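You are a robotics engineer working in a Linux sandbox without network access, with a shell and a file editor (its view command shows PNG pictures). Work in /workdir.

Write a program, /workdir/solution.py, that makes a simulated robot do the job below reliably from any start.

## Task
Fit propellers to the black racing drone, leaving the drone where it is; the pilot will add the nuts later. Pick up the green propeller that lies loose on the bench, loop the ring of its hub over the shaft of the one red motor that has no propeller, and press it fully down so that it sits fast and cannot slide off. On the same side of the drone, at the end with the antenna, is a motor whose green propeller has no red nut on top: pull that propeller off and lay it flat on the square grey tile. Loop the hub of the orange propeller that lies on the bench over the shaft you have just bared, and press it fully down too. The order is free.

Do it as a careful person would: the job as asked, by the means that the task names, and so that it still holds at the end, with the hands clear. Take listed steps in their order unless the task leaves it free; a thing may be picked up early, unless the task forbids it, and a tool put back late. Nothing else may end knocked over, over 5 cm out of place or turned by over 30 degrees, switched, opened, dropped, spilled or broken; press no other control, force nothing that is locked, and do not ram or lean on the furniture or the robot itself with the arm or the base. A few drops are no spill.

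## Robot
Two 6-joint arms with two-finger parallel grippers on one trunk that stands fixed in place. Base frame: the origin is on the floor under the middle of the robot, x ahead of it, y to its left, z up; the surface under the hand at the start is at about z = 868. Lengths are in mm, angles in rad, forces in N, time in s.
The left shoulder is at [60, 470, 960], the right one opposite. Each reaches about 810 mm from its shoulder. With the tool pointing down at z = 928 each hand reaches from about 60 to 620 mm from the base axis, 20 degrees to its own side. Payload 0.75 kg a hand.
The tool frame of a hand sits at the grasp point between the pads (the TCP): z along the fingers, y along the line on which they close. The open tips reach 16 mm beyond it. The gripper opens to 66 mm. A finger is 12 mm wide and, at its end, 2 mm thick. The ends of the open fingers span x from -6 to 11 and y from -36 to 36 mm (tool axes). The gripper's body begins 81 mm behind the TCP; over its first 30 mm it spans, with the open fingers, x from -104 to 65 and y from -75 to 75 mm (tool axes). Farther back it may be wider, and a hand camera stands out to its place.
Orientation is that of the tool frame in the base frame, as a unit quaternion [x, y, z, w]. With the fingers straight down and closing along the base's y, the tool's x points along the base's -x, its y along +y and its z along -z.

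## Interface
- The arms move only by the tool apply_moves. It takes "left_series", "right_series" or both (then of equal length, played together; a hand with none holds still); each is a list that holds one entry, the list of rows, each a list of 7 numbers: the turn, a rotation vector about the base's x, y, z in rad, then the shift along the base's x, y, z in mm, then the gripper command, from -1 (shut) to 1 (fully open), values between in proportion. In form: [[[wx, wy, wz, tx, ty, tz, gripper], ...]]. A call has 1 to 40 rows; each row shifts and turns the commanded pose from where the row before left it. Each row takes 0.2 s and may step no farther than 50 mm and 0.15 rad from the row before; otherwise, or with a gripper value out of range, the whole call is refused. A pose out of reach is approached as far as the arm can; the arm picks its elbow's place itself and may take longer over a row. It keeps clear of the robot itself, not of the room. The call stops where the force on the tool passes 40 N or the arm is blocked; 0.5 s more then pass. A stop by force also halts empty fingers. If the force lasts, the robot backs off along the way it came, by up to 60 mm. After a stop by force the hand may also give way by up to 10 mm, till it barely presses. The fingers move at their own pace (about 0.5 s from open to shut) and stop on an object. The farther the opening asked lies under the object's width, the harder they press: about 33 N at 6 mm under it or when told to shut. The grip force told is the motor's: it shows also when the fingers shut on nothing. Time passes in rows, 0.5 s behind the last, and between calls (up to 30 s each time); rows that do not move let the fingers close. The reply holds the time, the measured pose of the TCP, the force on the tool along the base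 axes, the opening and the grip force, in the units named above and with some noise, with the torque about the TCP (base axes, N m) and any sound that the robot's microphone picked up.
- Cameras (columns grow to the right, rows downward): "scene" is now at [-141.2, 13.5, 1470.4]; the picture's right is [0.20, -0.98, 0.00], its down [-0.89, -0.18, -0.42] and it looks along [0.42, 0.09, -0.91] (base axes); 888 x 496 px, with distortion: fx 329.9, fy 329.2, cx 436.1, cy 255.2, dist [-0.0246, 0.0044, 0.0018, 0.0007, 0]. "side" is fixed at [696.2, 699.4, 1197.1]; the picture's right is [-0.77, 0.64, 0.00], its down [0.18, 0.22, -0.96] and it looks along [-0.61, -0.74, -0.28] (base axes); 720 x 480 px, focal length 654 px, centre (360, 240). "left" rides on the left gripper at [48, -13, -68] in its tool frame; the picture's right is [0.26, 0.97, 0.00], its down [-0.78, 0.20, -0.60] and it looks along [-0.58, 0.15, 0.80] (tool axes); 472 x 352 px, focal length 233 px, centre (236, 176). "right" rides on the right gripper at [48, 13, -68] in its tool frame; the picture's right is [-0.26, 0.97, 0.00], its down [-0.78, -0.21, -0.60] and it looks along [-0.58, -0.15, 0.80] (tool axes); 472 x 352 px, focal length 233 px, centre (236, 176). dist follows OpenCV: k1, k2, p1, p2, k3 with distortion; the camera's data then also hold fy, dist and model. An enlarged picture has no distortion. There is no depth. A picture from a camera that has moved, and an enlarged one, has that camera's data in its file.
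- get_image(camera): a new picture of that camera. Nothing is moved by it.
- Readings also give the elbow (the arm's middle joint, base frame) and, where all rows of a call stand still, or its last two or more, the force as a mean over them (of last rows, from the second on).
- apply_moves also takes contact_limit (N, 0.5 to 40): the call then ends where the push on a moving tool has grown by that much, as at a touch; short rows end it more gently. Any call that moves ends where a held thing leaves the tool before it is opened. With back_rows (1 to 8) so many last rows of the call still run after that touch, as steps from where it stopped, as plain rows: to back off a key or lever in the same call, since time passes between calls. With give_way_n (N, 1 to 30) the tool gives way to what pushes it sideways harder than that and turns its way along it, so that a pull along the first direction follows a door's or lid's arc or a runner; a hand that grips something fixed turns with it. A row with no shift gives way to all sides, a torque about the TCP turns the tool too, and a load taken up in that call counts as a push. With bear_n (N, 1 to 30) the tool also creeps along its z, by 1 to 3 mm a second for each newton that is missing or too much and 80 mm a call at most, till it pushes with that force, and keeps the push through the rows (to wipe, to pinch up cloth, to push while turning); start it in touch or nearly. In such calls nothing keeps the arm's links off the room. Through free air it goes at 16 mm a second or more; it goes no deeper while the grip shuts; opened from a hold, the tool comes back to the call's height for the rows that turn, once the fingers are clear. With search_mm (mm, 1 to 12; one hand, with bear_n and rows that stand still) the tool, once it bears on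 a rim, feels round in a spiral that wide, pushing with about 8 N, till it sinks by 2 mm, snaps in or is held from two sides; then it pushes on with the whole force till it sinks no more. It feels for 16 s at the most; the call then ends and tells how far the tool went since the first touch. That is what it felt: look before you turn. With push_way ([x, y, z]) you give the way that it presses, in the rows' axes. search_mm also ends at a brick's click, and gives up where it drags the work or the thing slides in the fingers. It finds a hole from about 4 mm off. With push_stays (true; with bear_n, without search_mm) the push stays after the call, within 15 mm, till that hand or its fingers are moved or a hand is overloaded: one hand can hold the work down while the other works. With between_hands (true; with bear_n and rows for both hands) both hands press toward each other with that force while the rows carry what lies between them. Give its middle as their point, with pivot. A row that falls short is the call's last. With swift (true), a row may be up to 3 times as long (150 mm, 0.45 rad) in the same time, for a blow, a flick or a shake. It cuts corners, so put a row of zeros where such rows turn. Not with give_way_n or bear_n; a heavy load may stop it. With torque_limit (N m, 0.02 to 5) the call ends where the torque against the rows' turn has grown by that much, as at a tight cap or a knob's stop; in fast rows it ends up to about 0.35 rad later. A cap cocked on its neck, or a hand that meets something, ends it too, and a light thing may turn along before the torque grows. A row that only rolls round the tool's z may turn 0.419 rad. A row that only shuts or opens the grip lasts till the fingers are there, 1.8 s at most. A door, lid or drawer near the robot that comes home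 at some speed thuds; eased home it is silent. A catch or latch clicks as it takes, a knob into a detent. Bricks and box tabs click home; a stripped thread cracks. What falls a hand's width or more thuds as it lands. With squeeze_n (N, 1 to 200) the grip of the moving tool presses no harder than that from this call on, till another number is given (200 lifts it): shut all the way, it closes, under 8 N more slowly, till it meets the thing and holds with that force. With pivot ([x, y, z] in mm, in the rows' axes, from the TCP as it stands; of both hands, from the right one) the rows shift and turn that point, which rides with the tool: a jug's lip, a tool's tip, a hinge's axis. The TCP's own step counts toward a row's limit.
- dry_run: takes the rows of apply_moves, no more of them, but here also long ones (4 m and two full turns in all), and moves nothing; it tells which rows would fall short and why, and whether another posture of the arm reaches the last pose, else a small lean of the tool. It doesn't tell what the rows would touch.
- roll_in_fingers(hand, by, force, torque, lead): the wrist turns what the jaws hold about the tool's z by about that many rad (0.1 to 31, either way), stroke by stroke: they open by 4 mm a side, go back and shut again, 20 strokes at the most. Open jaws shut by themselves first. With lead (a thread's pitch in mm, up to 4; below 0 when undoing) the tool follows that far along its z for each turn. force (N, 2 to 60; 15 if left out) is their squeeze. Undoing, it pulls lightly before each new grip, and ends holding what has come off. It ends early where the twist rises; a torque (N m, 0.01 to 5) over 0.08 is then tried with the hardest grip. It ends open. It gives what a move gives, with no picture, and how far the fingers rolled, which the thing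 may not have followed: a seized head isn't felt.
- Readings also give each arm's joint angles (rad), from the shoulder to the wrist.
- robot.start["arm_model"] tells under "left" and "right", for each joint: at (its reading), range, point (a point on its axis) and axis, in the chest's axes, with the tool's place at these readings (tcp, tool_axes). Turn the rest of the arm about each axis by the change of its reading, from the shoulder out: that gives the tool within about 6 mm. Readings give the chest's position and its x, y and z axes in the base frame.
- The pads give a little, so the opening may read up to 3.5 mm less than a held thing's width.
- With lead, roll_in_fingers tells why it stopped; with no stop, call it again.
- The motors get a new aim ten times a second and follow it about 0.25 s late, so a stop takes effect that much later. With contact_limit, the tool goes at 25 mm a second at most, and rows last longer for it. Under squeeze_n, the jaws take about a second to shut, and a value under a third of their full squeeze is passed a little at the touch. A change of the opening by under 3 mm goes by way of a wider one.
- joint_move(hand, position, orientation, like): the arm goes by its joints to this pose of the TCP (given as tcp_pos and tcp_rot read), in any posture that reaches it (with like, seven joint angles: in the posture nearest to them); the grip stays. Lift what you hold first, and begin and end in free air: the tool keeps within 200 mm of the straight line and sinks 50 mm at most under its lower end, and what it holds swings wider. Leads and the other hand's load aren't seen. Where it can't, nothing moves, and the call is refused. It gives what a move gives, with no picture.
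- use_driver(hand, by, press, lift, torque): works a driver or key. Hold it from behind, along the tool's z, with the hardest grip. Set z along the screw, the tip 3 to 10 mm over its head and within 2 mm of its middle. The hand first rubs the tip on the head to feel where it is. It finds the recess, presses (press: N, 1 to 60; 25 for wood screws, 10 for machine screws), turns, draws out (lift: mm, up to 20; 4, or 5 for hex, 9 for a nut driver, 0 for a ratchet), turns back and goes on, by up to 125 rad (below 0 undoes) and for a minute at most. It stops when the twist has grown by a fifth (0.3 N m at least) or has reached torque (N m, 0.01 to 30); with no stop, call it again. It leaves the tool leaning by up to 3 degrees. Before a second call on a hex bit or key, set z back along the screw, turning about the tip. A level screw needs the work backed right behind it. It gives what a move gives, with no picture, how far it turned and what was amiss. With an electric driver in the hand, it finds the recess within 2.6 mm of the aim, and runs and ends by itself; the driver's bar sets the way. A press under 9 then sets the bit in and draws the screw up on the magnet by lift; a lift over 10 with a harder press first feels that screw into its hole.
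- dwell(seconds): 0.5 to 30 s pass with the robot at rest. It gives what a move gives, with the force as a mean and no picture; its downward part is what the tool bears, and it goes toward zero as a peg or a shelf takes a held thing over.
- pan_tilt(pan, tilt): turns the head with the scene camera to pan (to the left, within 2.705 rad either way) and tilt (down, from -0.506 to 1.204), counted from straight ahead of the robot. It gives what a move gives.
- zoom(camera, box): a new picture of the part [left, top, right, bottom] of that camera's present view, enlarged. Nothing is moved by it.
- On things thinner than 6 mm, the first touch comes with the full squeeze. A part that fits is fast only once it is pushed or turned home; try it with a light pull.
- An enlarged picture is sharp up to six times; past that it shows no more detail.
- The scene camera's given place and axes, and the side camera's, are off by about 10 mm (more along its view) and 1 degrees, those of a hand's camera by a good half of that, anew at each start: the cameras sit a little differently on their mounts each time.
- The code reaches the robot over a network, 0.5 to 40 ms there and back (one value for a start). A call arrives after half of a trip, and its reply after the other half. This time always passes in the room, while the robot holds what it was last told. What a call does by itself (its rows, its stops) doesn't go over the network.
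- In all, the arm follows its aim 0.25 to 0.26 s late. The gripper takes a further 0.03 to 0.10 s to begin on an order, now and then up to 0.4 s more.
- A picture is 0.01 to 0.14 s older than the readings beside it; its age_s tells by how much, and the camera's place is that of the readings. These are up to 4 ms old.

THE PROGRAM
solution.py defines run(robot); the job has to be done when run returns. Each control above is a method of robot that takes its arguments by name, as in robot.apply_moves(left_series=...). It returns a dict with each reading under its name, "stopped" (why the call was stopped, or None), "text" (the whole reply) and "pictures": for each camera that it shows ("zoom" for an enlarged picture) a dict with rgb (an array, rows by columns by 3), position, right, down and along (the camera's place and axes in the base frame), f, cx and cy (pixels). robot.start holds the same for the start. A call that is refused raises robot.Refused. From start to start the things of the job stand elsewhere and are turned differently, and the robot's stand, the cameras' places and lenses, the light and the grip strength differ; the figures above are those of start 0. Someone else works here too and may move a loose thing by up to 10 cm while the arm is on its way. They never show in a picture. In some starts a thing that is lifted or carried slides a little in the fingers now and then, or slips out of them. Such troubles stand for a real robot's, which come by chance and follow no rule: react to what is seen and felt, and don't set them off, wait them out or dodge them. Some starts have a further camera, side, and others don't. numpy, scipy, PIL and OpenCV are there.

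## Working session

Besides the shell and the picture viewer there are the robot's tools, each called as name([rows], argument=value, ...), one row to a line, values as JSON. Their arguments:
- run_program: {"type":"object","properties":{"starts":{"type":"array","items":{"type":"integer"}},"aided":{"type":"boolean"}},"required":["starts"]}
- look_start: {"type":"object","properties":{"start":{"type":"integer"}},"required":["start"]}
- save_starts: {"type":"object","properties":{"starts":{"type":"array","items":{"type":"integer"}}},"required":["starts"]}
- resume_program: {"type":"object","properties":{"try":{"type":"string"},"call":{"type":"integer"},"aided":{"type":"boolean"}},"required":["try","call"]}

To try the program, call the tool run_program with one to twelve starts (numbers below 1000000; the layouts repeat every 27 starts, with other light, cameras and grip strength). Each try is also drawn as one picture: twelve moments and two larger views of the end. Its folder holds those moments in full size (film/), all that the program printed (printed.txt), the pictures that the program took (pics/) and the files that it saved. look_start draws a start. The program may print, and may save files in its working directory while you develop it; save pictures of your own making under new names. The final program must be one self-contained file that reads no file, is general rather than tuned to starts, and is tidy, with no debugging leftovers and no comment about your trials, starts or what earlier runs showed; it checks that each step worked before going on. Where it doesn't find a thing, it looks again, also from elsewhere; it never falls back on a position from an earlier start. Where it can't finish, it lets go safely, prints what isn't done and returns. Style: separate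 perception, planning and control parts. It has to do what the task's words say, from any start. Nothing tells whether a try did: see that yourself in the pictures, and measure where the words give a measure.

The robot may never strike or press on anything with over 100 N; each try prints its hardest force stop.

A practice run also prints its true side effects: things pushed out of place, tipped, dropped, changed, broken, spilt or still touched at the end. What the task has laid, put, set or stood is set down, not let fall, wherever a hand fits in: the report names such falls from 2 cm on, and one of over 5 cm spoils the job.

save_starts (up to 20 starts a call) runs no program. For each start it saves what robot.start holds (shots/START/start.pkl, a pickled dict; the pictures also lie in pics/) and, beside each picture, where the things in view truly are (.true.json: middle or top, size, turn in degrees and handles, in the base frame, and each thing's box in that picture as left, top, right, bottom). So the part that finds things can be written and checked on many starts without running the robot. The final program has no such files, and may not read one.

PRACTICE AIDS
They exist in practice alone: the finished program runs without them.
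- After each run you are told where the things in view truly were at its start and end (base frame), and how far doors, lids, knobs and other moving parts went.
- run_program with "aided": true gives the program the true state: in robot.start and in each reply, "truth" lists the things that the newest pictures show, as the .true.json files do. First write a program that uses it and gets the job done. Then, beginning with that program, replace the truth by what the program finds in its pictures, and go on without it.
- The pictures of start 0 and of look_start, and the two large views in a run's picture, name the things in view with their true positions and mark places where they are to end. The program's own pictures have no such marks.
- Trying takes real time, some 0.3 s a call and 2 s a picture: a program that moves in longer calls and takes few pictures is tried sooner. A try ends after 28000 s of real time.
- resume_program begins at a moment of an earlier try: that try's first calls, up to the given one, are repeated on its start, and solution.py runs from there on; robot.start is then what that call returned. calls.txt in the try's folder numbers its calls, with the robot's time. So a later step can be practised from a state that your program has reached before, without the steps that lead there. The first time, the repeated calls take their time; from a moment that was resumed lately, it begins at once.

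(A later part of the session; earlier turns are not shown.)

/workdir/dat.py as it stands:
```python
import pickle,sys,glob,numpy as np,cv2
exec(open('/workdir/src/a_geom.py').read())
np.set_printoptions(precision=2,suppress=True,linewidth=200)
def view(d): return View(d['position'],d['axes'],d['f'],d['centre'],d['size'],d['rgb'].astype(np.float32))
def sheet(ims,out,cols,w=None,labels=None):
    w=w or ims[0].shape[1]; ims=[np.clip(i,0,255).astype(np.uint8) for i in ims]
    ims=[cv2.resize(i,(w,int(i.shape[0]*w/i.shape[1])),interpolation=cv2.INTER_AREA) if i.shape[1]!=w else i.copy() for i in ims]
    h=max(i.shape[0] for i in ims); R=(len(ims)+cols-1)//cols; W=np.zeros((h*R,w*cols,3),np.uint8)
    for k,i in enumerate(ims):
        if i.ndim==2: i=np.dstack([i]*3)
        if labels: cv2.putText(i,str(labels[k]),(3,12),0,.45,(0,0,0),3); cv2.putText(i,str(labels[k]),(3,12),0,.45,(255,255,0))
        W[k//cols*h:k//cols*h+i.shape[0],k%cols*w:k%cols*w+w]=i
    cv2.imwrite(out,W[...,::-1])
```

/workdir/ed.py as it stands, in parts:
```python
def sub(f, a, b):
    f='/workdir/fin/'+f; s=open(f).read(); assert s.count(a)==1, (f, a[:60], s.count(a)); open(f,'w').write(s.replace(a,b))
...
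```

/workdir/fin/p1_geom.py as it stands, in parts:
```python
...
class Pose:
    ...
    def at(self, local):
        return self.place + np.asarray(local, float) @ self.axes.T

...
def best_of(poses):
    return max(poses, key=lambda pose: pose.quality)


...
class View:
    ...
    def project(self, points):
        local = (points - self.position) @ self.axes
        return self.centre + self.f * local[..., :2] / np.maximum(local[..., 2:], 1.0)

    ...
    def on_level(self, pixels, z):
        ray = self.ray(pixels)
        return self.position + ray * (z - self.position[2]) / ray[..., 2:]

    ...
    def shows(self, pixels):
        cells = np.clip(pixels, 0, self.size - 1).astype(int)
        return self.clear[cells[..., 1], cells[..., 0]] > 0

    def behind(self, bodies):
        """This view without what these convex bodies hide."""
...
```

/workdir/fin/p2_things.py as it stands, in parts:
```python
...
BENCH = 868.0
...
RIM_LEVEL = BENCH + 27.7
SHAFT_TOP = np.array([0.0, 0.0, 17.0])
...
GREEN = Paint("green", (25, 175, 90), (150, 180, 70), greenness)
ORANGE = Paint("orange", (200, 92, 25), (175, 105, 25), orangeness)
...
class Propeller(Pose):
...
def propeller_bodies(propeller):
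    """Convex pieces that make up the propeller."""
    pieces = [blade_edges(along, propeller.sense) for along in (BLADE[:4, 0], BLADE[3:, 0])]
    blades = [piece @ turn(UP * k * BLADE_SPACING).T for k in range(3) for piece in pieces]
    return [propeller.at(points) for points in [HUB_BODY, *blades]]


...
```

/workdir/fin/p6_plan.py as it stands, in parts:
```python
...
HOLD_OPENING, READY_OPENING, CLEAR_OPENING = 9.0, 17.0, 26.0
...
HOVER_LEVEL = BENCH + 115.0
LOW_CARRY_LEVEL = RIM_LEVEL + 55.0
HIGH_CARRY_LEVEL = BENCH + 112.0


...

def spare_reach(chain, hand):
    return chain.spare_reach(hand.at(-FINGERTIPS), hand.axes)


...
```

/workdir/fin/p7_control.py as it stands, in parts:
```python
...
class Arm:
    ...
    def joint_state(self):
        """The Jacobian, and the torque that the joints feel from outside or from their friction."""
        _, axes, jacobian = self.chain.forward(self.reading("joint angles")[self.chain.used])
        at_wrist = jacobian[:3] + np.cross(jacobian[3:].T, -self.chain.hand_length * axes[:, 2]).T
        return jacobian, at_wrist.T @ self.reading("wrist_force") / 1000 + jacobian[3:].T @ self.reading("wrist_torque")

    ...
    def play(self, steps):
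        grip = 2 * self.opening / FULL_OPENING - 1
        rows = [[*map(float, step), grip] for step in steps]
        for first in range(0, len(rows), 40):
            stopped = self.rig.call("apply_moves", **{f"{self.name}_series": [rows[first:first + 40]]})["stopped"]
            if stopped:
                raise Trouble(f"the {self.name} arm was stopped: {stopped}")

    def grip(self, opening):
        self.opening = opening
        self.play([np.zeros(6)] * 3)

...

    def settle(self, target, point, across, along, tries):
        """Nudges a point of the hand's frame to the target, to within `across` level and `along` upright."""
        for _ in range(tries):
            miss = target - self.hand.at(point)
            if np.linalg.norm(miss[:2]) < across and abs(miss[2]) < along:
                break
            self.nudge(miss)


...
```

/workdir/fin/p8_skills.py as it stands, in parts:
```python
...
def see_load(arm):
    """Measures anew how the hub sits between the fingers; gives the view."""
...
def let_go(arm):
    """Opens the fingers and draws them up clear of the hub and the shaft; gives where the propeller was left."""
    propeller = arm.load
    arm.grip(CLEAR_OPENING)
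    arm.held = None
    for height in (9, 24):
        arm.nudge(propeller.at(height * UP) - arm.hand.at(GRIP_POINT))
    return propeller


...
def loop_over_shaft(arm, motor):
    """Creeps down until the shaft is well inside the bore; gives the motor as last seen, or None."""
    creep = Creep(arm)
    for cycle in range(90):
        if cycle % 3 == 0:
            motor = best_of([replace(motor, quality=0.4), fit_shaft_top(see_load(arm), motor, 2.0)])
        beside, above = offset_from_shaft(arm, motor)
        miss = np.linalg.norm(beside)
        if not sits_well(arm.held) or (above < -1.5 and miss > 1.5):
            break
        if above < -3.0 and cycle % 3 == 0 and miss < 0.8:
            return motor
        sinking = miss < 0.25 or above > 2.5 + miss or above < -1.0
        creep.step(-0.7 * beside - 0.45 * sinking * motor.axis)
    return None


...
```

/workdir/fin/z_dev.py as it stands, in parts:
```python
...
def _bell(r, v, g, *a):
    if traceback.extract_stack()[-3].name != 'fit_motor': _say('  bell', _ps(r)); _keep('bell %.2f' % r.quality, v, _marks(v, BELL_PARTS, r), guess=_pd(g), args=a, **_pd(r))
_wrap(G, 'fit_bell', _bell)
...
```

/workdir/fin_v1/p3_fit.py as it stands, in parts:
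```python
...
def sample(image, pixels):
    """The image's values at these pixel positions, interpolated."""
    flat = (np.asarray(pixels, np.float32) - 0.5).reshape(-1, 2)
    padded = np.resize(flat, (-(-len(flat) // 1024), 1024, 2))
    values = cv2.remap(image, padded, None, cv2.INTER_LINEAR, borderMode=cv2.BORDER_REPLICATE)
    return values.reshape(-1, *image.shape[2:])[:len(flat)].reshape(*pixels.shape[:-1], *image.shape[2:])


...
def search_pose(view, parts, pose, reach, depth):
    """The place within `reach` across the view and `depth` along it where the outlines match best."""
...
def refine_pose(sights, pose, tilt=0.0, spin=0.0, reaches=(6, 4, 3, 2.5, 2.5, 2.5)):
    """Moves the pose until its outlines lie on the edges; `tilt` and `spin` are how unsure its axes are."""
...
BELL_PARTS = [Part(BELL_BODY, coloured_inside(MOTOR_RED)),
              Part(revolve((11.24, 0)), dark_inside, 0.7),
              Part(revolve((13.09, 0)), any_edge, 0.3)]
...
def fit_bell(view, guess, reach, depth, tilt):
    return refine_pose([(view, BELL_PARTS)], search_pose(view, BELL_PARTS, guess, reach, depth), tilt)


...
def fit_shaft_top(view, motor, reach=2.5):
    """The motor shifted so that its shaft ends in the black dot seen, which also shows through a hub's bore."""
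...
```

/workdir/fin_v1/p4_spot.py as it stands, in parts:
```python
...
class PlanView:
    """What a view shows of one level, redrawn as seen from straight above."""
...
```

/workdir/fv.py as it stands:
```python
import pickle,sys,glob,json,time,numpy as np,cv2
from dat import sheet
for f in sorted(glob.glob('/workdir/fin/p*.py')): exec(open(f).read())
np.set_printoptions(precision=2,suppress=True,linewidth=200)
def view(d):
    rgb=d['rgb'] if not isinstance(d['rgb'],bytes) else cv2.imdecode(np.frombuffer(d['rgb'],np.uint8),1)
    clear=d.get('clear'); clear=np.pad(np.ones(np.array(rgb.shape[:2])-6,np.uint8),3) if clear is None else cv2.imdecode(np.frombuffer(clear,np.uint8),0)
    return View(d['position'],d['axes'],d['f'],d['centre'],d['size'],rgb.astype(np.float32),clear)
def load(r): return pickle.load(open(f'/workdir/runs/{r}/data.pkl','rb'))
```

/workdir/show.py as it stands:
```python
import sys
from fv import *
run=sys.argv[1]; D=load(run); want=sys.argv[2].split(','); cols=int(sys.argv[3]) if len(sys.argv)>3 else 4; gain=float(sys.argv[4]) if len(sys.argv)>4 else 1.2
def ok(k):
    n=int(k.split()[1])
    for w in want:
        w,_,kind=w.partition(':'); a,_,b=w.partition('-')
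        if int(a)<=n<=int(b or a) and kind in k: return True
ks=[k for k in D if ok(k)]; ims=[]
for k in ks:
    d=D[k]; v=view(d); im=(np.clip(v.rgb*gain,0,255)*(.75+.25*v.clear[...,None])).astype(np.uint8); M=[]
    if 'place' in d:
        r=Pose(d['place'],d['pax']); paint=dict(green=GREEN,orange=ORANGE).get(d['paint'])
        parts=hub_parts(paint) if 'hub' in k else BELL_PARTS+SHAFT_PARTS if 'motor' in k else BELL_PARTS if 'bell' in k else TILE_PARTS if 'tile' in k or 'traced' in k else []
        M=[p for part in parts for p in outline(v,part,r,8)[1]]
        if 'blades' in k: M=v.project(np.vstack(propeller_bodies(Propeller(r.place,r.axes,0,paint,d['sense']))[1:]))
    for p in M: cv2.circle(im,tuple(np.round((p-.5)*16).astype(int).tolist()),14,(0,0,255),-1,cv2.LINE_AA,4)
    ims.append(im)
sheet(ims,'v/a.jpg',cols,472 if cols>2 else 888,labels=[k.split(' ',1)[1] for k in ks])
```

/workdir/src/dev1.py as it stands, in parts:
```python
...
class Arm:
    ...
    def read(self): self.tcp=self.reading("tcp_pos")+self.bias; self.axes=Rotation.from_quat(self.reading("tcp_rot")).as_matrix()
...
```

```bash
cd /workdir && for r in runs/02[3-7]* runs/03*; do [ -f $r/log.txt ] && awk -v r=$r '/PRESS_HOME/{p=1} p==1&&/nudge/{prev=last; last=$0} p==1&&/LET_GO/{p=2; pop=""} p==2&&/heard: pop/{pop="POP"} p==2&&/  grip/{g=$3} p==2&&/nudge/{sub(/.*got/,"",last); s=$0; sub(/.*got/,"",s); sub(/F.*/,"",s); print substr(r,6), "last", last, "open",g,"then", s, pop; p=0}' $r/log.txt; done | sed 's/  */ /g'
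python - <<'E'
from fv import *
D=load('030_start16')
ks=[k for k in D if 'scene' in k]
print(ks[:6])
ims=[]
for k in ks[:2]:
    v=view(D[k]); PlanView.STEP=0.8
    xs=np.arange(520,100,-0.8); ys=np.arange(480,-380,-0.8)
    P=np.stack(np.meshgrid(xs,ys,[868.],indexing='ij'),-1)[:,:,0]
    px=v.project(P); ims.append(sample(v.rgb,px)*v.shows(px)[...,None])
im=np.maximum(*ims).astype(np.uint8).copy()
for x in range(100,521,50):
    cv2.putText(im,str(x),(0,int((520-x)/.8)),0,.4,(255,255,0)); cv2.line(im,(30,int((520-x)/.8)),(40,int((520-x)/.8)),(255,255,0))
for y in range(-350,481,50): cv2.putText(im,str(y),(int((480-y)/.8)-10,515),0,.4,(255,255,0))
cv2.imwrite('v/a.jpg',cv2.resize(im,None,fx=1.5,fy=1.5)[...,::-1])
E
```

```text
024_start0 last [-0.1 0.1 -1. ] F [0.3 3.7 7.1] open 18.5 then [ 1.9 -1.1 1.7] 
024_start0 last [ 0.2 0.4 -0.1] F [-1.7 -2. 7.8] open 18.5 then [-0.7 -0.3 1.4] 
024_start1 last [ 0.1 -0.4 -0.6] F [-0.1 -5.1 1.6] open 18.5 then [-0.4 0.2 4.9] 
024_start1 last [0. 0.1 0. ] F [-0.2 0.5 7.1] open 18.5 then [-1.1 -2.1 5.7] 
025_start0 last [ 0.2 0.9 -0.6] F [0.5 3.1 6.7] open 18.0 then [-0.4 -0.9 2.5] POP
025_start0 last [-0.2 -0.9 -0.4] F [-2.6 -3. 7.9] open 18.0 then [-2.6 -0.3 6.5] 
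025_start0 last [0.3 0.4 0.1] F [ 0. -0.8 9.2] open 18.0 then [-2.1 -0.3 0.7] 
025_start1 last [ 0. -0.1 -0.9] F [-1.6 -1.3 4.9] open 18.0 then [-0.2 -0.8 3.4] 
025_start1 last [0.2 0.1 0. ] F [-4.2 -4.1 6.6] open 18.0 then [-1.3 -1.6 4.3] 
025_start2 last [-0.1 -0.1 -0.5] F [-0.1 6.7 6.8] open 18.0 then [-0. -1.1 3.1] 
025_start2 last [0. 0. 0.] F [0.3 1.1 8.1] open 18.0 then [-1.2 -0.8 3.1] 
025_start3 last [-0.1 0.1 -0.3] F [0. 0.2 6.6] open 18.0 then [-1.3 -0.3 4.4] 
025_start3 last [0.1 0.1 0. ] F [ 1. -0.9 7.3] open 18.0 then [-1.5 0.7 2.1] 
025_start4 last [-0.1 0.2 -0.4] F [-0.4 1.2 6.6] open 18.0 then [-0.8 -2.1 0.9] 
025_start4 last [ 0. 0.2 -0.1] F [3. 4.6 9.8] open 18.0 then [-4.9 -2.3 -0.7] 
025_start5 last [-0. 0. -0.] F [6.4 9.1 6.1] open 18.0 then [-3.3 -3.5 -1.5] 
025_start5 last [-0.1 -1.1 -1.7] F [3. 0.1 8.8] open 18.0 then [-1.6 4.8 0.5] 
027_start13 last [-0.3 0.4 -0.3] F [1.1 5.2 5.3] open 18.0 then [ 0.2 -0.2 3.1] 
027_start13 last [ 0.4 0.3 -0.1] F [-0.7 -1. 6.9] open 18.0 then [-0.7 -1. 4.1] 
027_start3 last [-0.3 -0.2 -1. ] F [0.2 6.9 6.1] open 18.0 then [-0.4 -1.6 1.7] 
027_start3 last [ 0.1 0.1 -0.1] F [1.1 1.1 7.7] open 18.0 then [-1.8 0.1 1.8] 
027_start4 last [-0.1 0.1 -0.3] F [-0.2 0. 5.9] open 18.0 then [-1.2 -3. -1.8] 
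027_start4 last [ 0.1 0. -0.1] F [1.1 6. 9.8] open 18.0 then [-1.9 -3.4 -1.5] 
027_start5 last [-0.3 0.4 -1.2] F [1.5 7.5 6.9] open 18.0 then [-0.6 -1.7 2.4] 
027_start5 last [ 0.2 1.3 -0.6] F [0.7 3.5 7.5] open 18.0 then [-0.4 -2. 1.1] 
030_start14 last [-0.1 0. -0.3] F [0.9 3.9 7.8] open 26.0 then [ 1.2 -1.1 5.1] 
030_start14 last [0.2 0.1 0. ] F [-0.7 -2.2 6.7] open 26.0 then [-1. -0.4 5.1] 
030_start15 last [-0.3 0.1 -1. ] F [0.8 7.6 7.7] open 26.0 then [ 0.3 -4.1 -0.6] 
030_start15 last [ 0.1 -0. 0. ] F [3.6 5.1 9. ] open 26.0 then [-1.5 -1.5 1.1] 
030_start16 last [-0.1 0.2 -0.3] F [0.2 0.6 6.3] open 26.0 then [-0.4 -0.5 4.9] 
030_start16 last [0.2 0.3 0. ] F [ 1.6 2.6 10. ] open 26.0 then [-1.5 -0.6 4.3] 
030_start17 last [-0.1 0.4 0. ] F [ 0.8 -0.2 5.3] open 26.0 then [-0.5 -0.8 -0.1] 
030_start17 last [ 0.5 0.4 -0.1] F [0.9 3.6 7.8] open 26.0 then [-0.5 -1.9 1.5] 
031_start18 last [-0.5 0.3 -1.3] F [3.5 7. 6.8] open 26.0 then [-0.8 -0.3 3.9] 
031_start18 last [0.5 0. 0.2] F [ 0.7 -0.5 7.8] open 26.0 then [-1.2 -0.5 4.4] 
031_start19 last [0.2 0.7 0. ] F [-0.7 0.9 6.2] open 26.0 then [1. 0.5 6.3] 
031_start19 last [0. 0.1 0. ] F [-0.5 -3.8 6.7] open 26.0 then [-1.2 0.1 6.9] 
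031_start20 last [-0.2 0.2 -0.4] F [0.9 1.9 6.7] open 26.0 then [-2.2 -2.3 0.9] 
031_start20 last [ 0.1 0. -0.1] F [-0.6 1.4 8.7] open 26.0 then [-1.1 -2.5 0.5] POP
031_start20 last [0.6 0.6 0.2] F [0.2 4.3 9.3] open 26.0 then [-1.2 -1.3 0.3] POP
031_start20 last [ 0.1 0. -0.1] F [0.2 2.3 9.5] open 26.0 then [-2.1 -2.2 -1.3] POP
031_start20 last [ 0. -0.2 -0.1] F [5.1 8.5 4.6] open 26.0 then [-3.9 -3.9 -1.4] POP
031_start20 last [ 0.6 0.9 -0.4] F [0.5 4. 6.9] open 26.0 then [-0.9 -0.7 1.9] 
031_start21 last [-0. 0.2 -0.1] F [4. 5.4 7.9] open 26.0 then [-3.9 -1.8 -0.3] 
031_start22 last [-0.6 -0.4 -0.4] F [2. 4.4 7.4] open 26.0 then [-1. -1.9 2.8] 
031_start22 last [0.2 0. 0. ] F [-2.8 -2. 7.1] open 26.0 then [-0.4 -1.3 3.8] 
031_start23 last [ 0.6 0.3 -0.5] F [1.5 4.3 8.4] open 26.0 then [-1.6 -0.2 2.5] 
031_start23 last [0.1 0. 0. ] F [ 3.9 13.4 15.2] open 26.0 then [-1.9 -5.6 1. ] 
031_start23 last [ 0.1 0.4 -0.1] F [ 0. -2.3 13.3] open 26.0 then [-2.8 -2.4 3.4] 
['0 5 scene', '1 6 scene', '8 13 scene', '9 14 scene', '10 15 scene', '11 16 scene']
```

View /workdir/v/a.jpg

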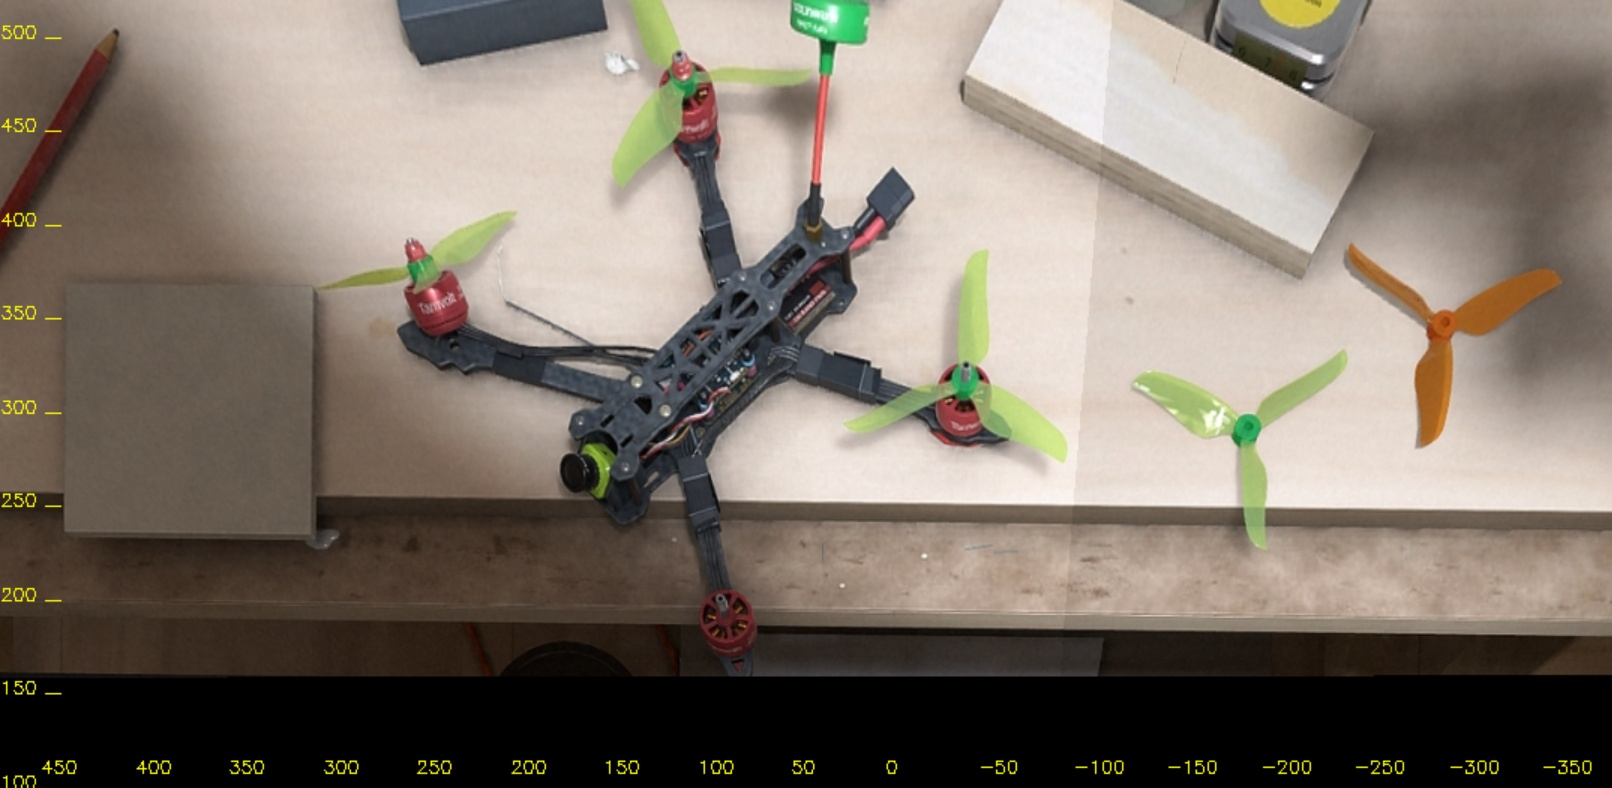

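```bash
cd /workdir && cat fv.py && cat > lp.py <<'E'
import sys,re,glob
from fv import *
def loops(run):
    """yield (list of (n, view, hub), motor) for each loop_over_shaft in a run"""
    D=load(run); log=open(f'runs/{run}/log.txt').read().splitlines()
    starts=[int(l.split()[0][1:]) for l in log if 'LOOP_OVER' in l]
    ends=[int(l.split()[0][1:]) for l in log if 'PRESS_HOME' in l or 'APPROACH' in l]
    for s in starts:
        e=min([x for x in ends if x>s],default=10**6)
        mk=[k for k in D if 'motor' in k and int(k.split()[1])<=s][-1]; d=D[mk]
        m=fit_shaft_top(view(d),Pose(d['place'],d['pax']),1.5)
        L=[]
        for k in D:
            n=int(k.split()[1])
            if s<n<=e and 'hub' in k:
                d=D[k]; L.append((n,view(d),Propeller(d['place'],d['pax'],d['q'],dict(green=GREEN,orange=ORANGE)[d['paint']],d['sense'])))
        yield L,m
E
cat > t1.py <<'E'
from lp import *
for run in sys.argv[1:]:
  for L,m0 in loops(run):
    print(run, m0.place)
    m=m0
    for n,v,hub in L[:7]:
        vb=v.behind(propeller_bodies(hub))
        s=search_pose(vb,BELL_PARTS,m,5,0)
        b=refine_pose([(vb,BELL_PARTS)],s)
        # back to the same depth
        top=v.on_level(v.project(b.at(SHAFT_TOP)),m0.at(SHAFT_TOP)[2])
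        top2=v.on_level(v.project(b.place),m0.place[2])+m0.axes@SHAFT_TOP
        bb=replace(m0,place=top2-m0.axes@SHAFT_TOP)
        d=fit_shaft_top(v,bb,1.5)
        print('  ',n,'search %.2f'%s.quality,(s.place-m0.place)[:2],'bell %.2f'%b.quality,b.place-m0.place,'lvl',(bb.place-m0.place)[:2],'dot %.2f'%d.quality,(d.place-bb.place)[:2], 'hub-top',(hub.place-d.at(SHAFT_TOP)))
        m=d if d.quality>0.7 else bb
E
python t1.py 031_start23 031_start22 030_start14 027_start5
```

```text
import pickle,sys,glob,json,time,numpy as np,cv2
from dat import sheet
for f in sorted(glob.glob('/workdir/fin/p*.py')): exec(open(f).read())
np.set_printoptions(precision=2,suppress=True,linewidth=200)
def view(d):
    rgb=d['rgb'] if not isinstance(d['rgb'],bytes) else cv2.imdecode(np.frombuffer(d['rgb'],np.uint8),1)
    clear=d.get('clear'); clear=np.pad(np.ones(np.array(rgb.shape[:2])-6,np.uint8),3) if clear is None else cv2.imdecode(np.frombuffer(clear,np.uint8),0)
    return View(d['position'],d['axes'],d['f'],d['centre'],d['size'],rgb.astype(np.float32),clear)
def load(r): return pickle.load(open(f'/workdir/runs/{r}/data.pkl','rb'))
031_start23 [344.49 -20.18 903.68]
   295 search 0.64 [ 0.04 -1.92] bell 0.59 [ 0.13 -1.37 -3.93] lvl [ 0.14 -1.84] dot 0.11 [-0.4   0.75] hub-top [0.98 0.84 4.22]
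   299 search 0.63 [ 0.14 -1.84] bell 0.57 [ 0.18 -1.12 -4.07] lvl [ 0.19 -1.58] dot 0.13 [ 1.35 -1.5 ] hub-top [-0.72  3.86  4.04]
   303 search 0.67 [ 0.46 -2.24] bell 0.63 [ 0.34 -1.12 -3.93] lvl [ 0.35 -1.54] dot 0.13 [ 0.15 -1.  ] hub-top [0.61 4.51 4.56]
   307 search 0.73 [ 0.35 -1.54] bell 0.57 [ 0.29 -0.94 -3.95] lvl [ 0.29 -1.32] dot 0.14 [0.4 0.8] hub-top [0.07 4.16 5.15]
   311 search 0.61 [ 0.24 -2.12] bell 0.63 [ 0.25 -1.1  -3.99] lvl [ 0.27 -1.46] dot 0.14 [-0.8  0.4] hub-top [1.88 5.33 3.7 ]
   315 search 0.77 [ 0.37 -2.58] bell 0.63 [ 0.23 -1.2  -3.95] lvl [ 0.26 -1.54] dot 0.14 [-0.35  1.15] hub-top [1.53 5.16 3.68]
   319 search 0.80 [ 0.21 -2.33] bell 0.60 [ 0.22 -0.89 -4.1 ] lvl [ 0.25 -1.23] dot 0.14 [-0.45  1.5 ] hub-top [1.54 5.17 3.16]
031_start22 [278.65  87.85 895.5 ]
   92 search 0.62 [1.36 0.52] bell 0.64 [ 1.62  1.07 -1.73] lvl [1.62 0.79] dot 0.19 [-0.15 -0.1 ] hub-top [-1.    0.41  5.  ]
   96 search 0.67 [1.33 0.58] bell 0.63 [ 1.37  0.69 -1.62] lvl [1.37 0.42] dot 0.36 [-0.15  0.1 ] hub-top [-1.6  -0.22  3.42]
   100 search 0.71 [1.37 0.42] bell 0.64 [ 1.27  0.59 -1.97] lvl [1.27 0.25] dot 0.53 [-0.15  0.1 ] hub-top [-1.5  -0.72  1.82]
   104 search 0.75 [1.27 0.25] bell 0.54 [ 1.14  0.31 -0.85] lvl [1.14 0.17] dot 0.67 [-0.1   0.25] hub-top [-0.93 -0.61  1.47]
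   108 search 0.78 [1.43 0.37] bell 0.57 [ 1.24  0.24 -0.75] lvl [1.25 0.11] dot 0.69 [-0.05  0.25] hub-top [-0.18 -0.05  1.47]
   112 search 0.80 [1.34 0.61] bell 0.62 [ 1.17  0.43 -0.74] lvl [1.18 0.31] dot 0.84 [0.  0.2] hub-top [-0.02 -0.17  0.85]
   116 search 0.79 [1.47 0.71] bell 0.60 [ 1.3   0.67 -0.82] lvl [1.3  0.54] dot 0.81 [0.   0.25] hub-top [-0.21  0.09 -0.05]
031_start22 [393.96 -27.86 896.52]
   318 search 0.80 [ 0.55 -0.57] bell 0.52 [ 0.59 -0.92 -0.84] lvl [ 0.61 -0.98] dot 0.30 [-0.3   0.45] hub-top [0.82 0.84 5.77]
   322 search 0.80 [ 0.5  -0.64] bell 0.50 [ 0.58 -0.73 -1.12] lvl [ 0.59 -0.8 ] dot 0.43 [-0.55  0.5 ] hub-top [-0.46  0.39  3.16]
   326 search 0.82 [ 0.59 -0.8 ] bell 0.54 [ 0.62 -0.66 -1.26] lvl [ 0.62 -0.74] dot 0.15 [-0.55  0.35] hub-top [-1.31  1.15  2.9 ]
   330 search 0.80 [ 0.29 -0.85] bell 0.56 [ 0.29 -0.76 -1.17] lvl [ 0.29 -0.83] dot 0.13 [-0.5  0.5] hub-top [-1.43  1.47  2.67]
   334 search 0.81 [ 0.62 -0.72] bell 0.55 [ 0.5  -0.71 -1.21] lvl [ 0.49 -0.78] dot 0.05 [ 1.5 -1.5] hub-top [-3.68  4.31  2.47]
   338 search 0.83 [ 0.6  -1.12] bell 0.60 [ 0.68 -0.68 -1.11] lvl [ 0.68 -0.73] dot 0.12 [ 1.35 -1.  ] hub-top [-3.87  4.53  2.47]
   342 search 0.82 [ 0.78 -1.07] bell 0.58 [ 0.84 -0.62 -1.28] lvl [ 0.83 -0.67] dot 0.13 [-0.5 -1.5] hub-top [-2.27  5.67  1.62]
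031_start22 [394.2  -28.11 897.  ]
   447 search 0.73 [ 0.32 -1.01] bell 0.55 [ 0.22 -1.05 -1.31] lvl [ 0.23 -1.19] dot 0.26 [-0.65  0.6 ] hub-top [0.38 0.85 4.46]
   451 search 0.78 [ 0.23 -1.19] bell 0.46 [ 0.27 -0.97 -1.33] lvl [ 0.28 -1.12] dot 0.37 [-0.15  0.05] hub-top [-0.36  1.2   3.47]
   451 search 0.79 [ 0.28 -1.12] bell 0.46 [ 0.27 -0.97 -1.36] lvl [ 0.28 -1.12] dot 0.37 [-0.15  0.05] hub-top [-0.24  1.15  3.25]
   451 search 0.79 [ 0.28 -1.12] bell 0.47 [ 0.27 -0.97 -1.33] lvl [ 0.28 -1.12] dot 0.37 [-0.15  0.05] hub-top [-0.28  1.13  3.13]
   455 search 0.77 [ 0.28 -1.12] bell 0.48 [ 0.27 -0.85 -1.44] lvl [ 0.28 -1.  ] dot 0.23 [-0.65  0.6 ] hub-top [0.25 1.02 2.87]
   459 search 0.76 [ 0.28 -1.  ] bell 0.53 [ 0.39 -0.77 -1.95] lvl [ 0.39 -0.97] dot 0.15 [-0.4  0.5] hub-top [-0.64  1.39  2.33]
   463 search 0.79 [ 0.5  -1.31] bell 0.46 [ 0.46 -1.02 -1.09] lvl [ 0.46 -1.13] dot 0.16 [-0.7  0.6] hub-top [-1.14  0.99  1.35]
031_start22 [394.61 -27.74 894.1 ]
   515 search 0.81 [-0.   -1.13] bell 0.57 [ 0.15 -1.42  1.73] lvl [ 0.1  -1.24] dot 0.28 [-0.3   0.95] hub-top [0.86 0.64 5.54]
   519 search 0.85 [-0.24 -1.35] bell 0.54 [-0.08 -1.57  1.56] lvl [-0.12 -1.4 ] dot 0.54 [-0.2  1. ] hub-top [0.32 0.07 4.23]
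   523 search 0.87 [-0.12 -1.4 ] bell 0.56 [-0.02 -1.41  1.41] lvl [-0.05 -1.25] dot 0.53 [-0.3   0.85] hub-top [-0.15  0.04  2.88]
   527 search 0.87 [-0.05 -1.25] bell 0.50 [-0.12 -1.07 -0.29] lvl [-0.11 -1.11] dot 0.55 [-0.05 -0.05] hub-top [-0.36  0.67  2.32]
   531 search 0.86 [-0.33 -1.56] bell 0.50 [-0.27 -1.55  1.46] lvl [-0.3  -1.38] dot 0.81 [-0.05  0.3 ] hub-top [-0.48  0.15  1.57]
   535 search 0.85 [-0.57 -1.54] bell 0.44 [-0.56 -1.29  1.2 ] lvl [-0.59 -1.15] dot 0.87 [ 0.2  -0.05] hub-top [-0.27  0.18  1.4 ]
   539 search 0.86 [-0.28 -1.54] bell 0.53 [-0.22 -1.56  1.29] lvl [-0.26 -1.42] dot 0.84 [0.05 0.25] hub-top [-0.06  0.33  1.65]
030_start14 [281.59  84.75 894.64]
   102 search 0.65 [1.27 0.01] bell 0.76 [ 1.48  0.29 -0.92] lvl [1.49 0.17] dot 0.17 [-0.05  0.25] hub-top [0.02 0.85 7.27]
   106 search 0.84 [1.3  0.47] bell 0.63 [ 1.25  0.41 -0.2 ] lvl [1.25 0.38] dot 0.90 [0.   0.25] hub-top [-0.39 -1.48  3.82]
   110 search 0.76 [1.74 0.54] bell 0.70 [ 1.68  0.29 -1.04] lvl [1.69 0.15] dot 0.87 [-0.05  0.3 ] hub-top [-0.37 -0.61  3.93]
   114 search 0.82 [1.64 0.45] bell 0.68 [ 1.71  0.34 -0.91] lvl [1.72 0.22] dot 0.67 [-0.1  0.4] hub-top [-0.23 -0.24  3.77]
   118 search 0.85 [1.53 0.51] bell 0.59 [ 1.44  0.62 -0.98] lvl [1.45 0.49] dot 0.58 [-0.1  0.2] hub-top [0.05 0.21 3.36]
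   122 search 0.79 [1.45 0.49] bell 0.63 [ 1.2   0.37 -1.01] lvl [1.22 0.23] dot 0.85 [-0.05  0.35] hub-top [-0.   -0.07  2.17]
   126 search 0.82 [1.46 0.78] bell 0.64 [ 1.48  0.71 -1.15] lvl [1.5  0.55] dot 0.89 [-0.05  0.2 ] hub-top [-0.28 -0.17  1.19]
030_start14 [402.95 -32.91 895.76]
   415 search 0.80 [ 0.44 -0.23] bell 0.56 [ 0.7  -0.58 -0.78] lvl [ 0.69 -0.66] dot 0.78 [-0.05  0.3 ] hub-top [-0.58 -0.22  4.2 ]
   419 search 0.81 [ 0.64 -0.36] bell 0.55 [ 0.84 -0.47 -1.43] lvl [ 0.82 -0.61] dot 0.59 [-0.05  0.25] hub-top [-0.62  0.18  3.75]
   423 search 0.79 [ 1.16 -0.51] bell 0.56 [ 1.12 -0.34 -1.3 ] lvl [ 1.1  -0.48] dot 0.66 [0.   0.15] hub-top [-0.58  0.17  2.55]
   427 search 0.77 [ 1.1  -0.48] bell 0.42 [ 1.01 -0.39 -1.25] lvl [ 0.99 -0.52] dot 0.62 [0.1 0.1] hub-top [-0.19  0.36  2.26]
   431 search 0.76 [ 0.66 -0.63] bell 0.49 [ 0.7  -0.64 -0.98] lvl [ 0.69 -0.74] dot 0.77 [0.05 0.25] hub-top [-0.11  0.18  1.85]
   435 search 0.75 [ 0.3  -0.25] bell 0.51 [ 0.95 -0.34 -2.56] lvl [ 0.92 -0.62] dot 0.88 [-0.15 -0.  ] hub-top [-0.15 -0.28  0.73]
   439 search 0.74 [ 0.23 -0.05] bell 0.48 [ 0.91 -0.25 -2.69] lvl [ 0.88 -0.54] dot 0.90 [-0.2  -0.05] hub-top [ 0.12 -0.02  0.54]
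027_start5 [227.41 141.6  902.07]
   96 search 0.79 [ 0.49 -0.03] bell 0.82 [ 0.39 -0.87  0.03] lvl [ 0.39 -0.86] dot 0.09 [-0.2   0.55] hub-top [-0.65  0.32  3.74]
   100 search 0.87 [ 0.43 -0.37] bell 0.78 [ 0.45 -0.87  0.2 ] lvl [ 0.44 -0.82] dot 0.21 [-0.15  0.5 ] hub-top [-0.72  0.18  2.97]
   104 search 0.89 [ 0.48 -0.32] bell 0.67 [ 0.49 -0.57  0.18] lvl [ 0.48 -0.52] dot 0.32 [-0.1  0.3] hub-top [-0.29  0.21  2.67]
   108 search 0.87 [ 0.48 -0.52] bell 0.68 [ 0.4  -0.53 -0.  ] lvl [ 0.4  -0.53] dot 0.36 [-0.1   0.25] hub-top [-0.4   0.19  2.04]
   112 search 0.89 [ 0.44 -0.03] bell 0.76 [ 0.34 -0.73  0.12] lvl [ 0.34 -0.7 ] dot 0.37 [-0.1   0.35] hub-top [-0.23  0.34  1.78]
   116 search 0.85 [ 0.6  -0.46] bell 0.74 [ 0.57 -0.66  0.02] lvl [ 0.57 -0.65] dot 0.39 [-0.1  0.2] hub-top [-0.65  0.37  0.96]
   120 search 0.89 [ 0.61 -0.15] bell 0.81 [ 0.37 -0.66  0.02] lvl [ 0.37 -0.66] dot 0.46 [-0.15  0.25] hub-top [-0.47  0.37  0.38]
027_start5 [341.26  21.98 901.91]
   498 search 0.80 [0.78 0.01] bell 0.58 [ 0.7   0.61 -1.8 ] lvl [0.78 0.23] dot 0.11 [-1.3  1.5] hub-top [ 1.49 -1.06  5.88]
   502 search 0.76 [0.46 0.07] bell 0.57 [ 0.48  0.61 -2.19] lvl [0.57 0.12] dot 0.74 [ 0.   -0.05] hub-top [-0.45 -0.84  3.17]
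   506 search 0.78 [0.57 0.07] bell 0.55 [ 0.51  0.65 -2.39] lvl [0.61 0.12] dot 0.57 [ 0.05 -0.15] hub-top [-0.5  -0.47  2.72]
   510 search 0.77 [0.61 0.12] bell 0.54 [ 0.64  0.41 -2.39] lvl [ 0.75 -0.11] dot 0.51 [-0.05  0.05] hub-top [0.06 0.01 2.67]
   514 search 0.77 [ 0.75 -0.11] bell 0.54 [ 0.59  0.51 -1.95] lvl [0.68 0.08] dot 0.82 [-0.05 -0.05] hub-top [-0.21 -0.48  1.37]
   518 search 0.74 [0.17 0.18] bell 0.52 [ 0.3   0.59 -2.4 ] lvl [0.42 0.06] dot 0.68 [0.05 0.  ] hub-top [-0.36 -0.14  0.77]
   522 search 0.78 [0.42 0.06] bell 0.65 [ 0.48  0.44 -2.38] lvl [ 0.59 -0.07] dot 0.53 [ 0.   -0.05] hub-top [0.12 0.44 0.83]
```

```bash
cd /workdir && grep -n "tile\|TILE\|SET_DOWN" runs/031_start19/log.txt | cut -c1-130 | head -30; for r in 030_start14 030_start15 030_start16 030_start17 031_start18 031_start20 031_start21 031_start22 031_start23; do echo $r $(grep "  tile \[\|  tile None" runs/$r/log.txt | sed 's/tilt.*q//; s/  */ /g; s/ tile//'); done; N=$(grep "  tile \[\|  tile None" runs/031_start19/log.txt | awk '{printf "%s%s:traced", (NR>1?",":""), substr($1,2)}'); python show.py 031_start19 "$N" 4 1.2
```

```text
192:#144   tile spot [342.48 363.76 875.  ] tilt [0. 0.] q 0.96
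193:#144   tile spot [ 583.59 -592.96  875.  ] tilt [0. 0.] q 0.38
202:#151 MEASURE_TILE t=216
205:#154   tile [341.58 372.14 870.89] tilt [0.3 0.1] q 0.90
207:#156   tile [344.72 375.06 871.32] tilt [0.5 0.1] q 0.87
274:#211 CARRY_TO_TILE t=306
279:#214   tile [363.59 384.13 878.14] tilt [ 1.8 -2.8] q 0.83
280:#214 SET_DOWN t=309
296:#229   tile spot [366.48 379.76 875.  ] tilt [0. 0.] q 0.79
297:#229   tile spot [ 581.28 -596.73  875.  ] tilt [0. 0.] q 0.38
497:#374   tile spot [366.48 379.76 875.  ] tilt [0. 0.] q 0.79
498:#374   tile spot [ 581.6  -592.76  875.  ] tilt [0. 0.] q 0.35
030_start14 #203 [398.07 366.54 874.5 ] 0.95 #205 [395.73 368.24 873.45] 0.93 #264 [397.06 361.19 883.2 ] 0.91
030_start15 #173 [343.77 371.75 873.92] 0.94 #175 [345.38 372.77 873.61] 0.91 #227 [343.54 367.31 882.89] 0.90
030_start16 #155 [291.54 371.98 869.5 ] 0.92 #157 [293.82 375.57 869.51] 0.89 #217 [289.56 372. 877.2 ] 0.82
030_start17 #167 [349.84 433.76 874.28] 0.92 #169 [348.07 427.21 872.95] 0.91 #250 [355.96 433.42 878.63] 0.81
031_start18 #167 [394.61 374.94 875.95] 0.81 #169 [396.14 376. 872.98] 0.73 #234 [393.26 374.45 877.62] 0.84
031_start20 #174 [280.22 364.03 864.49] 0.94 #176 [285.45 371.24 867.51] 0.71 #241 [279.36 367.09 857.76] 0.78
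031_start21 #236 [345.17 433.21 870.47] 0.91 #238 [345.55 428.85 870.59] 0.92 #303 [343.39 425.02 880.35] 0.81
031_start22 #170 [400.89 368.26 874.35] 0.94 #172 [396.41 368.15 874.11] 0.92 #225 [400.39 364.4 884.96] 0.72
031_start23 #162 [345.59 367.88 873.73] 0.94 #164 [343.47 369.08 872.95] 0.91 #214 [343.25 363.05 881.7 ] 0.78
```

View /workdir/v/a.jpg

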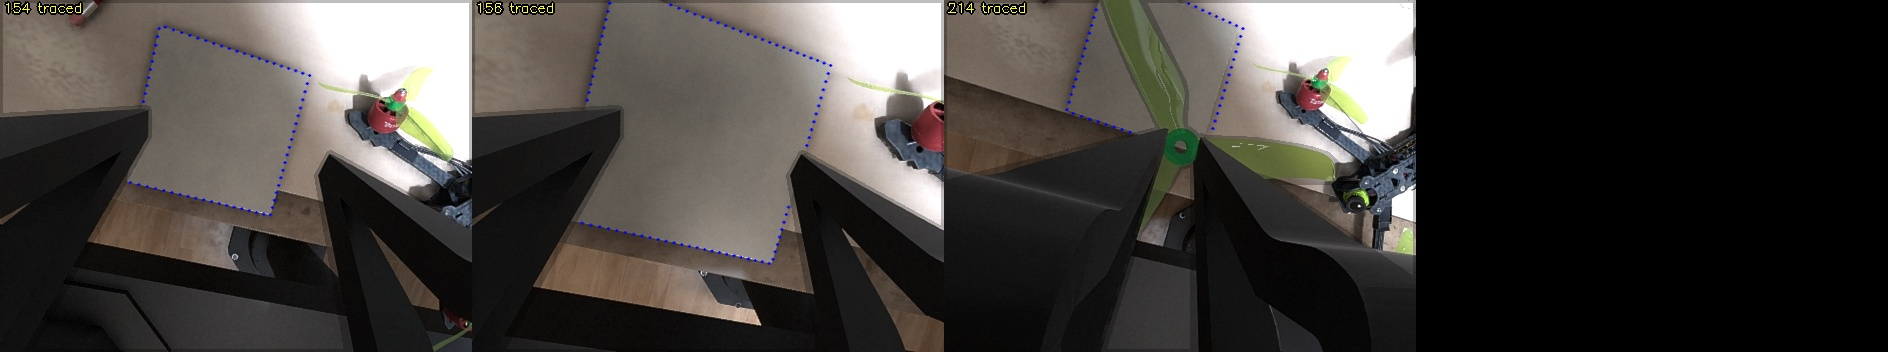

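```bash
cd /workdir && rm -rf fin_v2 && cp -r fin fin_v2 && cat ed.py && cat > e1.py <<'E'
from ed import *
# --- shaft tracking
s=open('fin/p3_fit.py').read()
s+='''

def track_motor(view, hub, motor):
    """The motor as seen round and through a hub that is held over it; its quality is that of the shaft's dot."""
    dot = fit_shaft_top(view, motor, 2.0)
    if dot.quality > 0.7:
        return dot
    bell = fit_bell(view.behind(propeller_bodies(hub)), motor, 5, 0, 0.0)
    if bell.quality > 0.35:
        motor = replace(motor, place=view.on_level(view.project(bell.place), motor.place[2]))
    return best_of([replace(motor, quality=0.33), fit_shaft_top(view, motor, 1.3)])
'''
open('fin/p3_fit.py','w').write(s)
sub('p8_skills.py','motor = best_of([replace(motor, quality=0.4), fit_shaft_top(see_load(arm), motor, 2.0)])','motor = track_motor(see_load(arm), arm.load, motor)')
sub('p8_skills.py','if above < -3.0 and cycle % 3 == 0 and miss < 0.8:\n            return motor','if above < -3.0 and cycle % 3 == 0 and miss < 0.8:\n            return motor if motor.quality > 0.65 else None')
# --- relax
sub('p7_control.py','    def settle(self','''    def relax(self):
        """Takes the command back to where the joints are, so that the hand no longer presses on anything."""
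        jacobian, torque = self.joint_state()
        twist = jacobian @ (torque / self.STIFFNESS)
        self.play([np.roll(twist, 3) / 3] * 3 + [np.zeros(6)] * 2)

    def settle(self''')
sub('p8_skills.py','''    propeller = arm.load
    arm.grip(CLEAR_OPENING)''','''    propeller = arm.load
    arm.relax()
    arm.grip(CLEAR_OPENING)''')
# --- route
sub('p6_plan.py','''LOW_CARRY_LEVEL = RIM_LEVEL + 55.0
HIGH_CARRY_LEVEL = BENCH + 112.0
''','''# A propeller is carried low and gently, so that it lands close by if it slips.
CARRY_LEVEL = RIM_LEVEL + 43.0
CARRY_PACE = 15.0
''')
sub('p6_plan.py','def spare_reach(chain, hand):','''def last_stop(motor, drone):
    """Where a propeller on its way to this motor leaves the middle of the bench: a motor may overhang the edge."""
    inland = max(drone.middle[0] - motor.place[0], 0.0)
    return np.array([motor.place[0] + inland, motor.place[1], CARRY_LEVEL]), inland


def spare_reach(chain, hand):''')
E
echo
```

```text
def sub(f, a, b):
    f='/workdir/fin/'+f; s=open(f).read(); assert s.count(a)==1, (f, a[:60], s.count(a)); open(f,'w').write(s.replace(a,b))
def between(f, start, end, new):
    f='/workdir/fin/'+f; s=open(f).read(); i=s.index(start); j=s.index(end,i) if end else len(s); open(f,'w').write(s[:i]+new+s[j:])
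```

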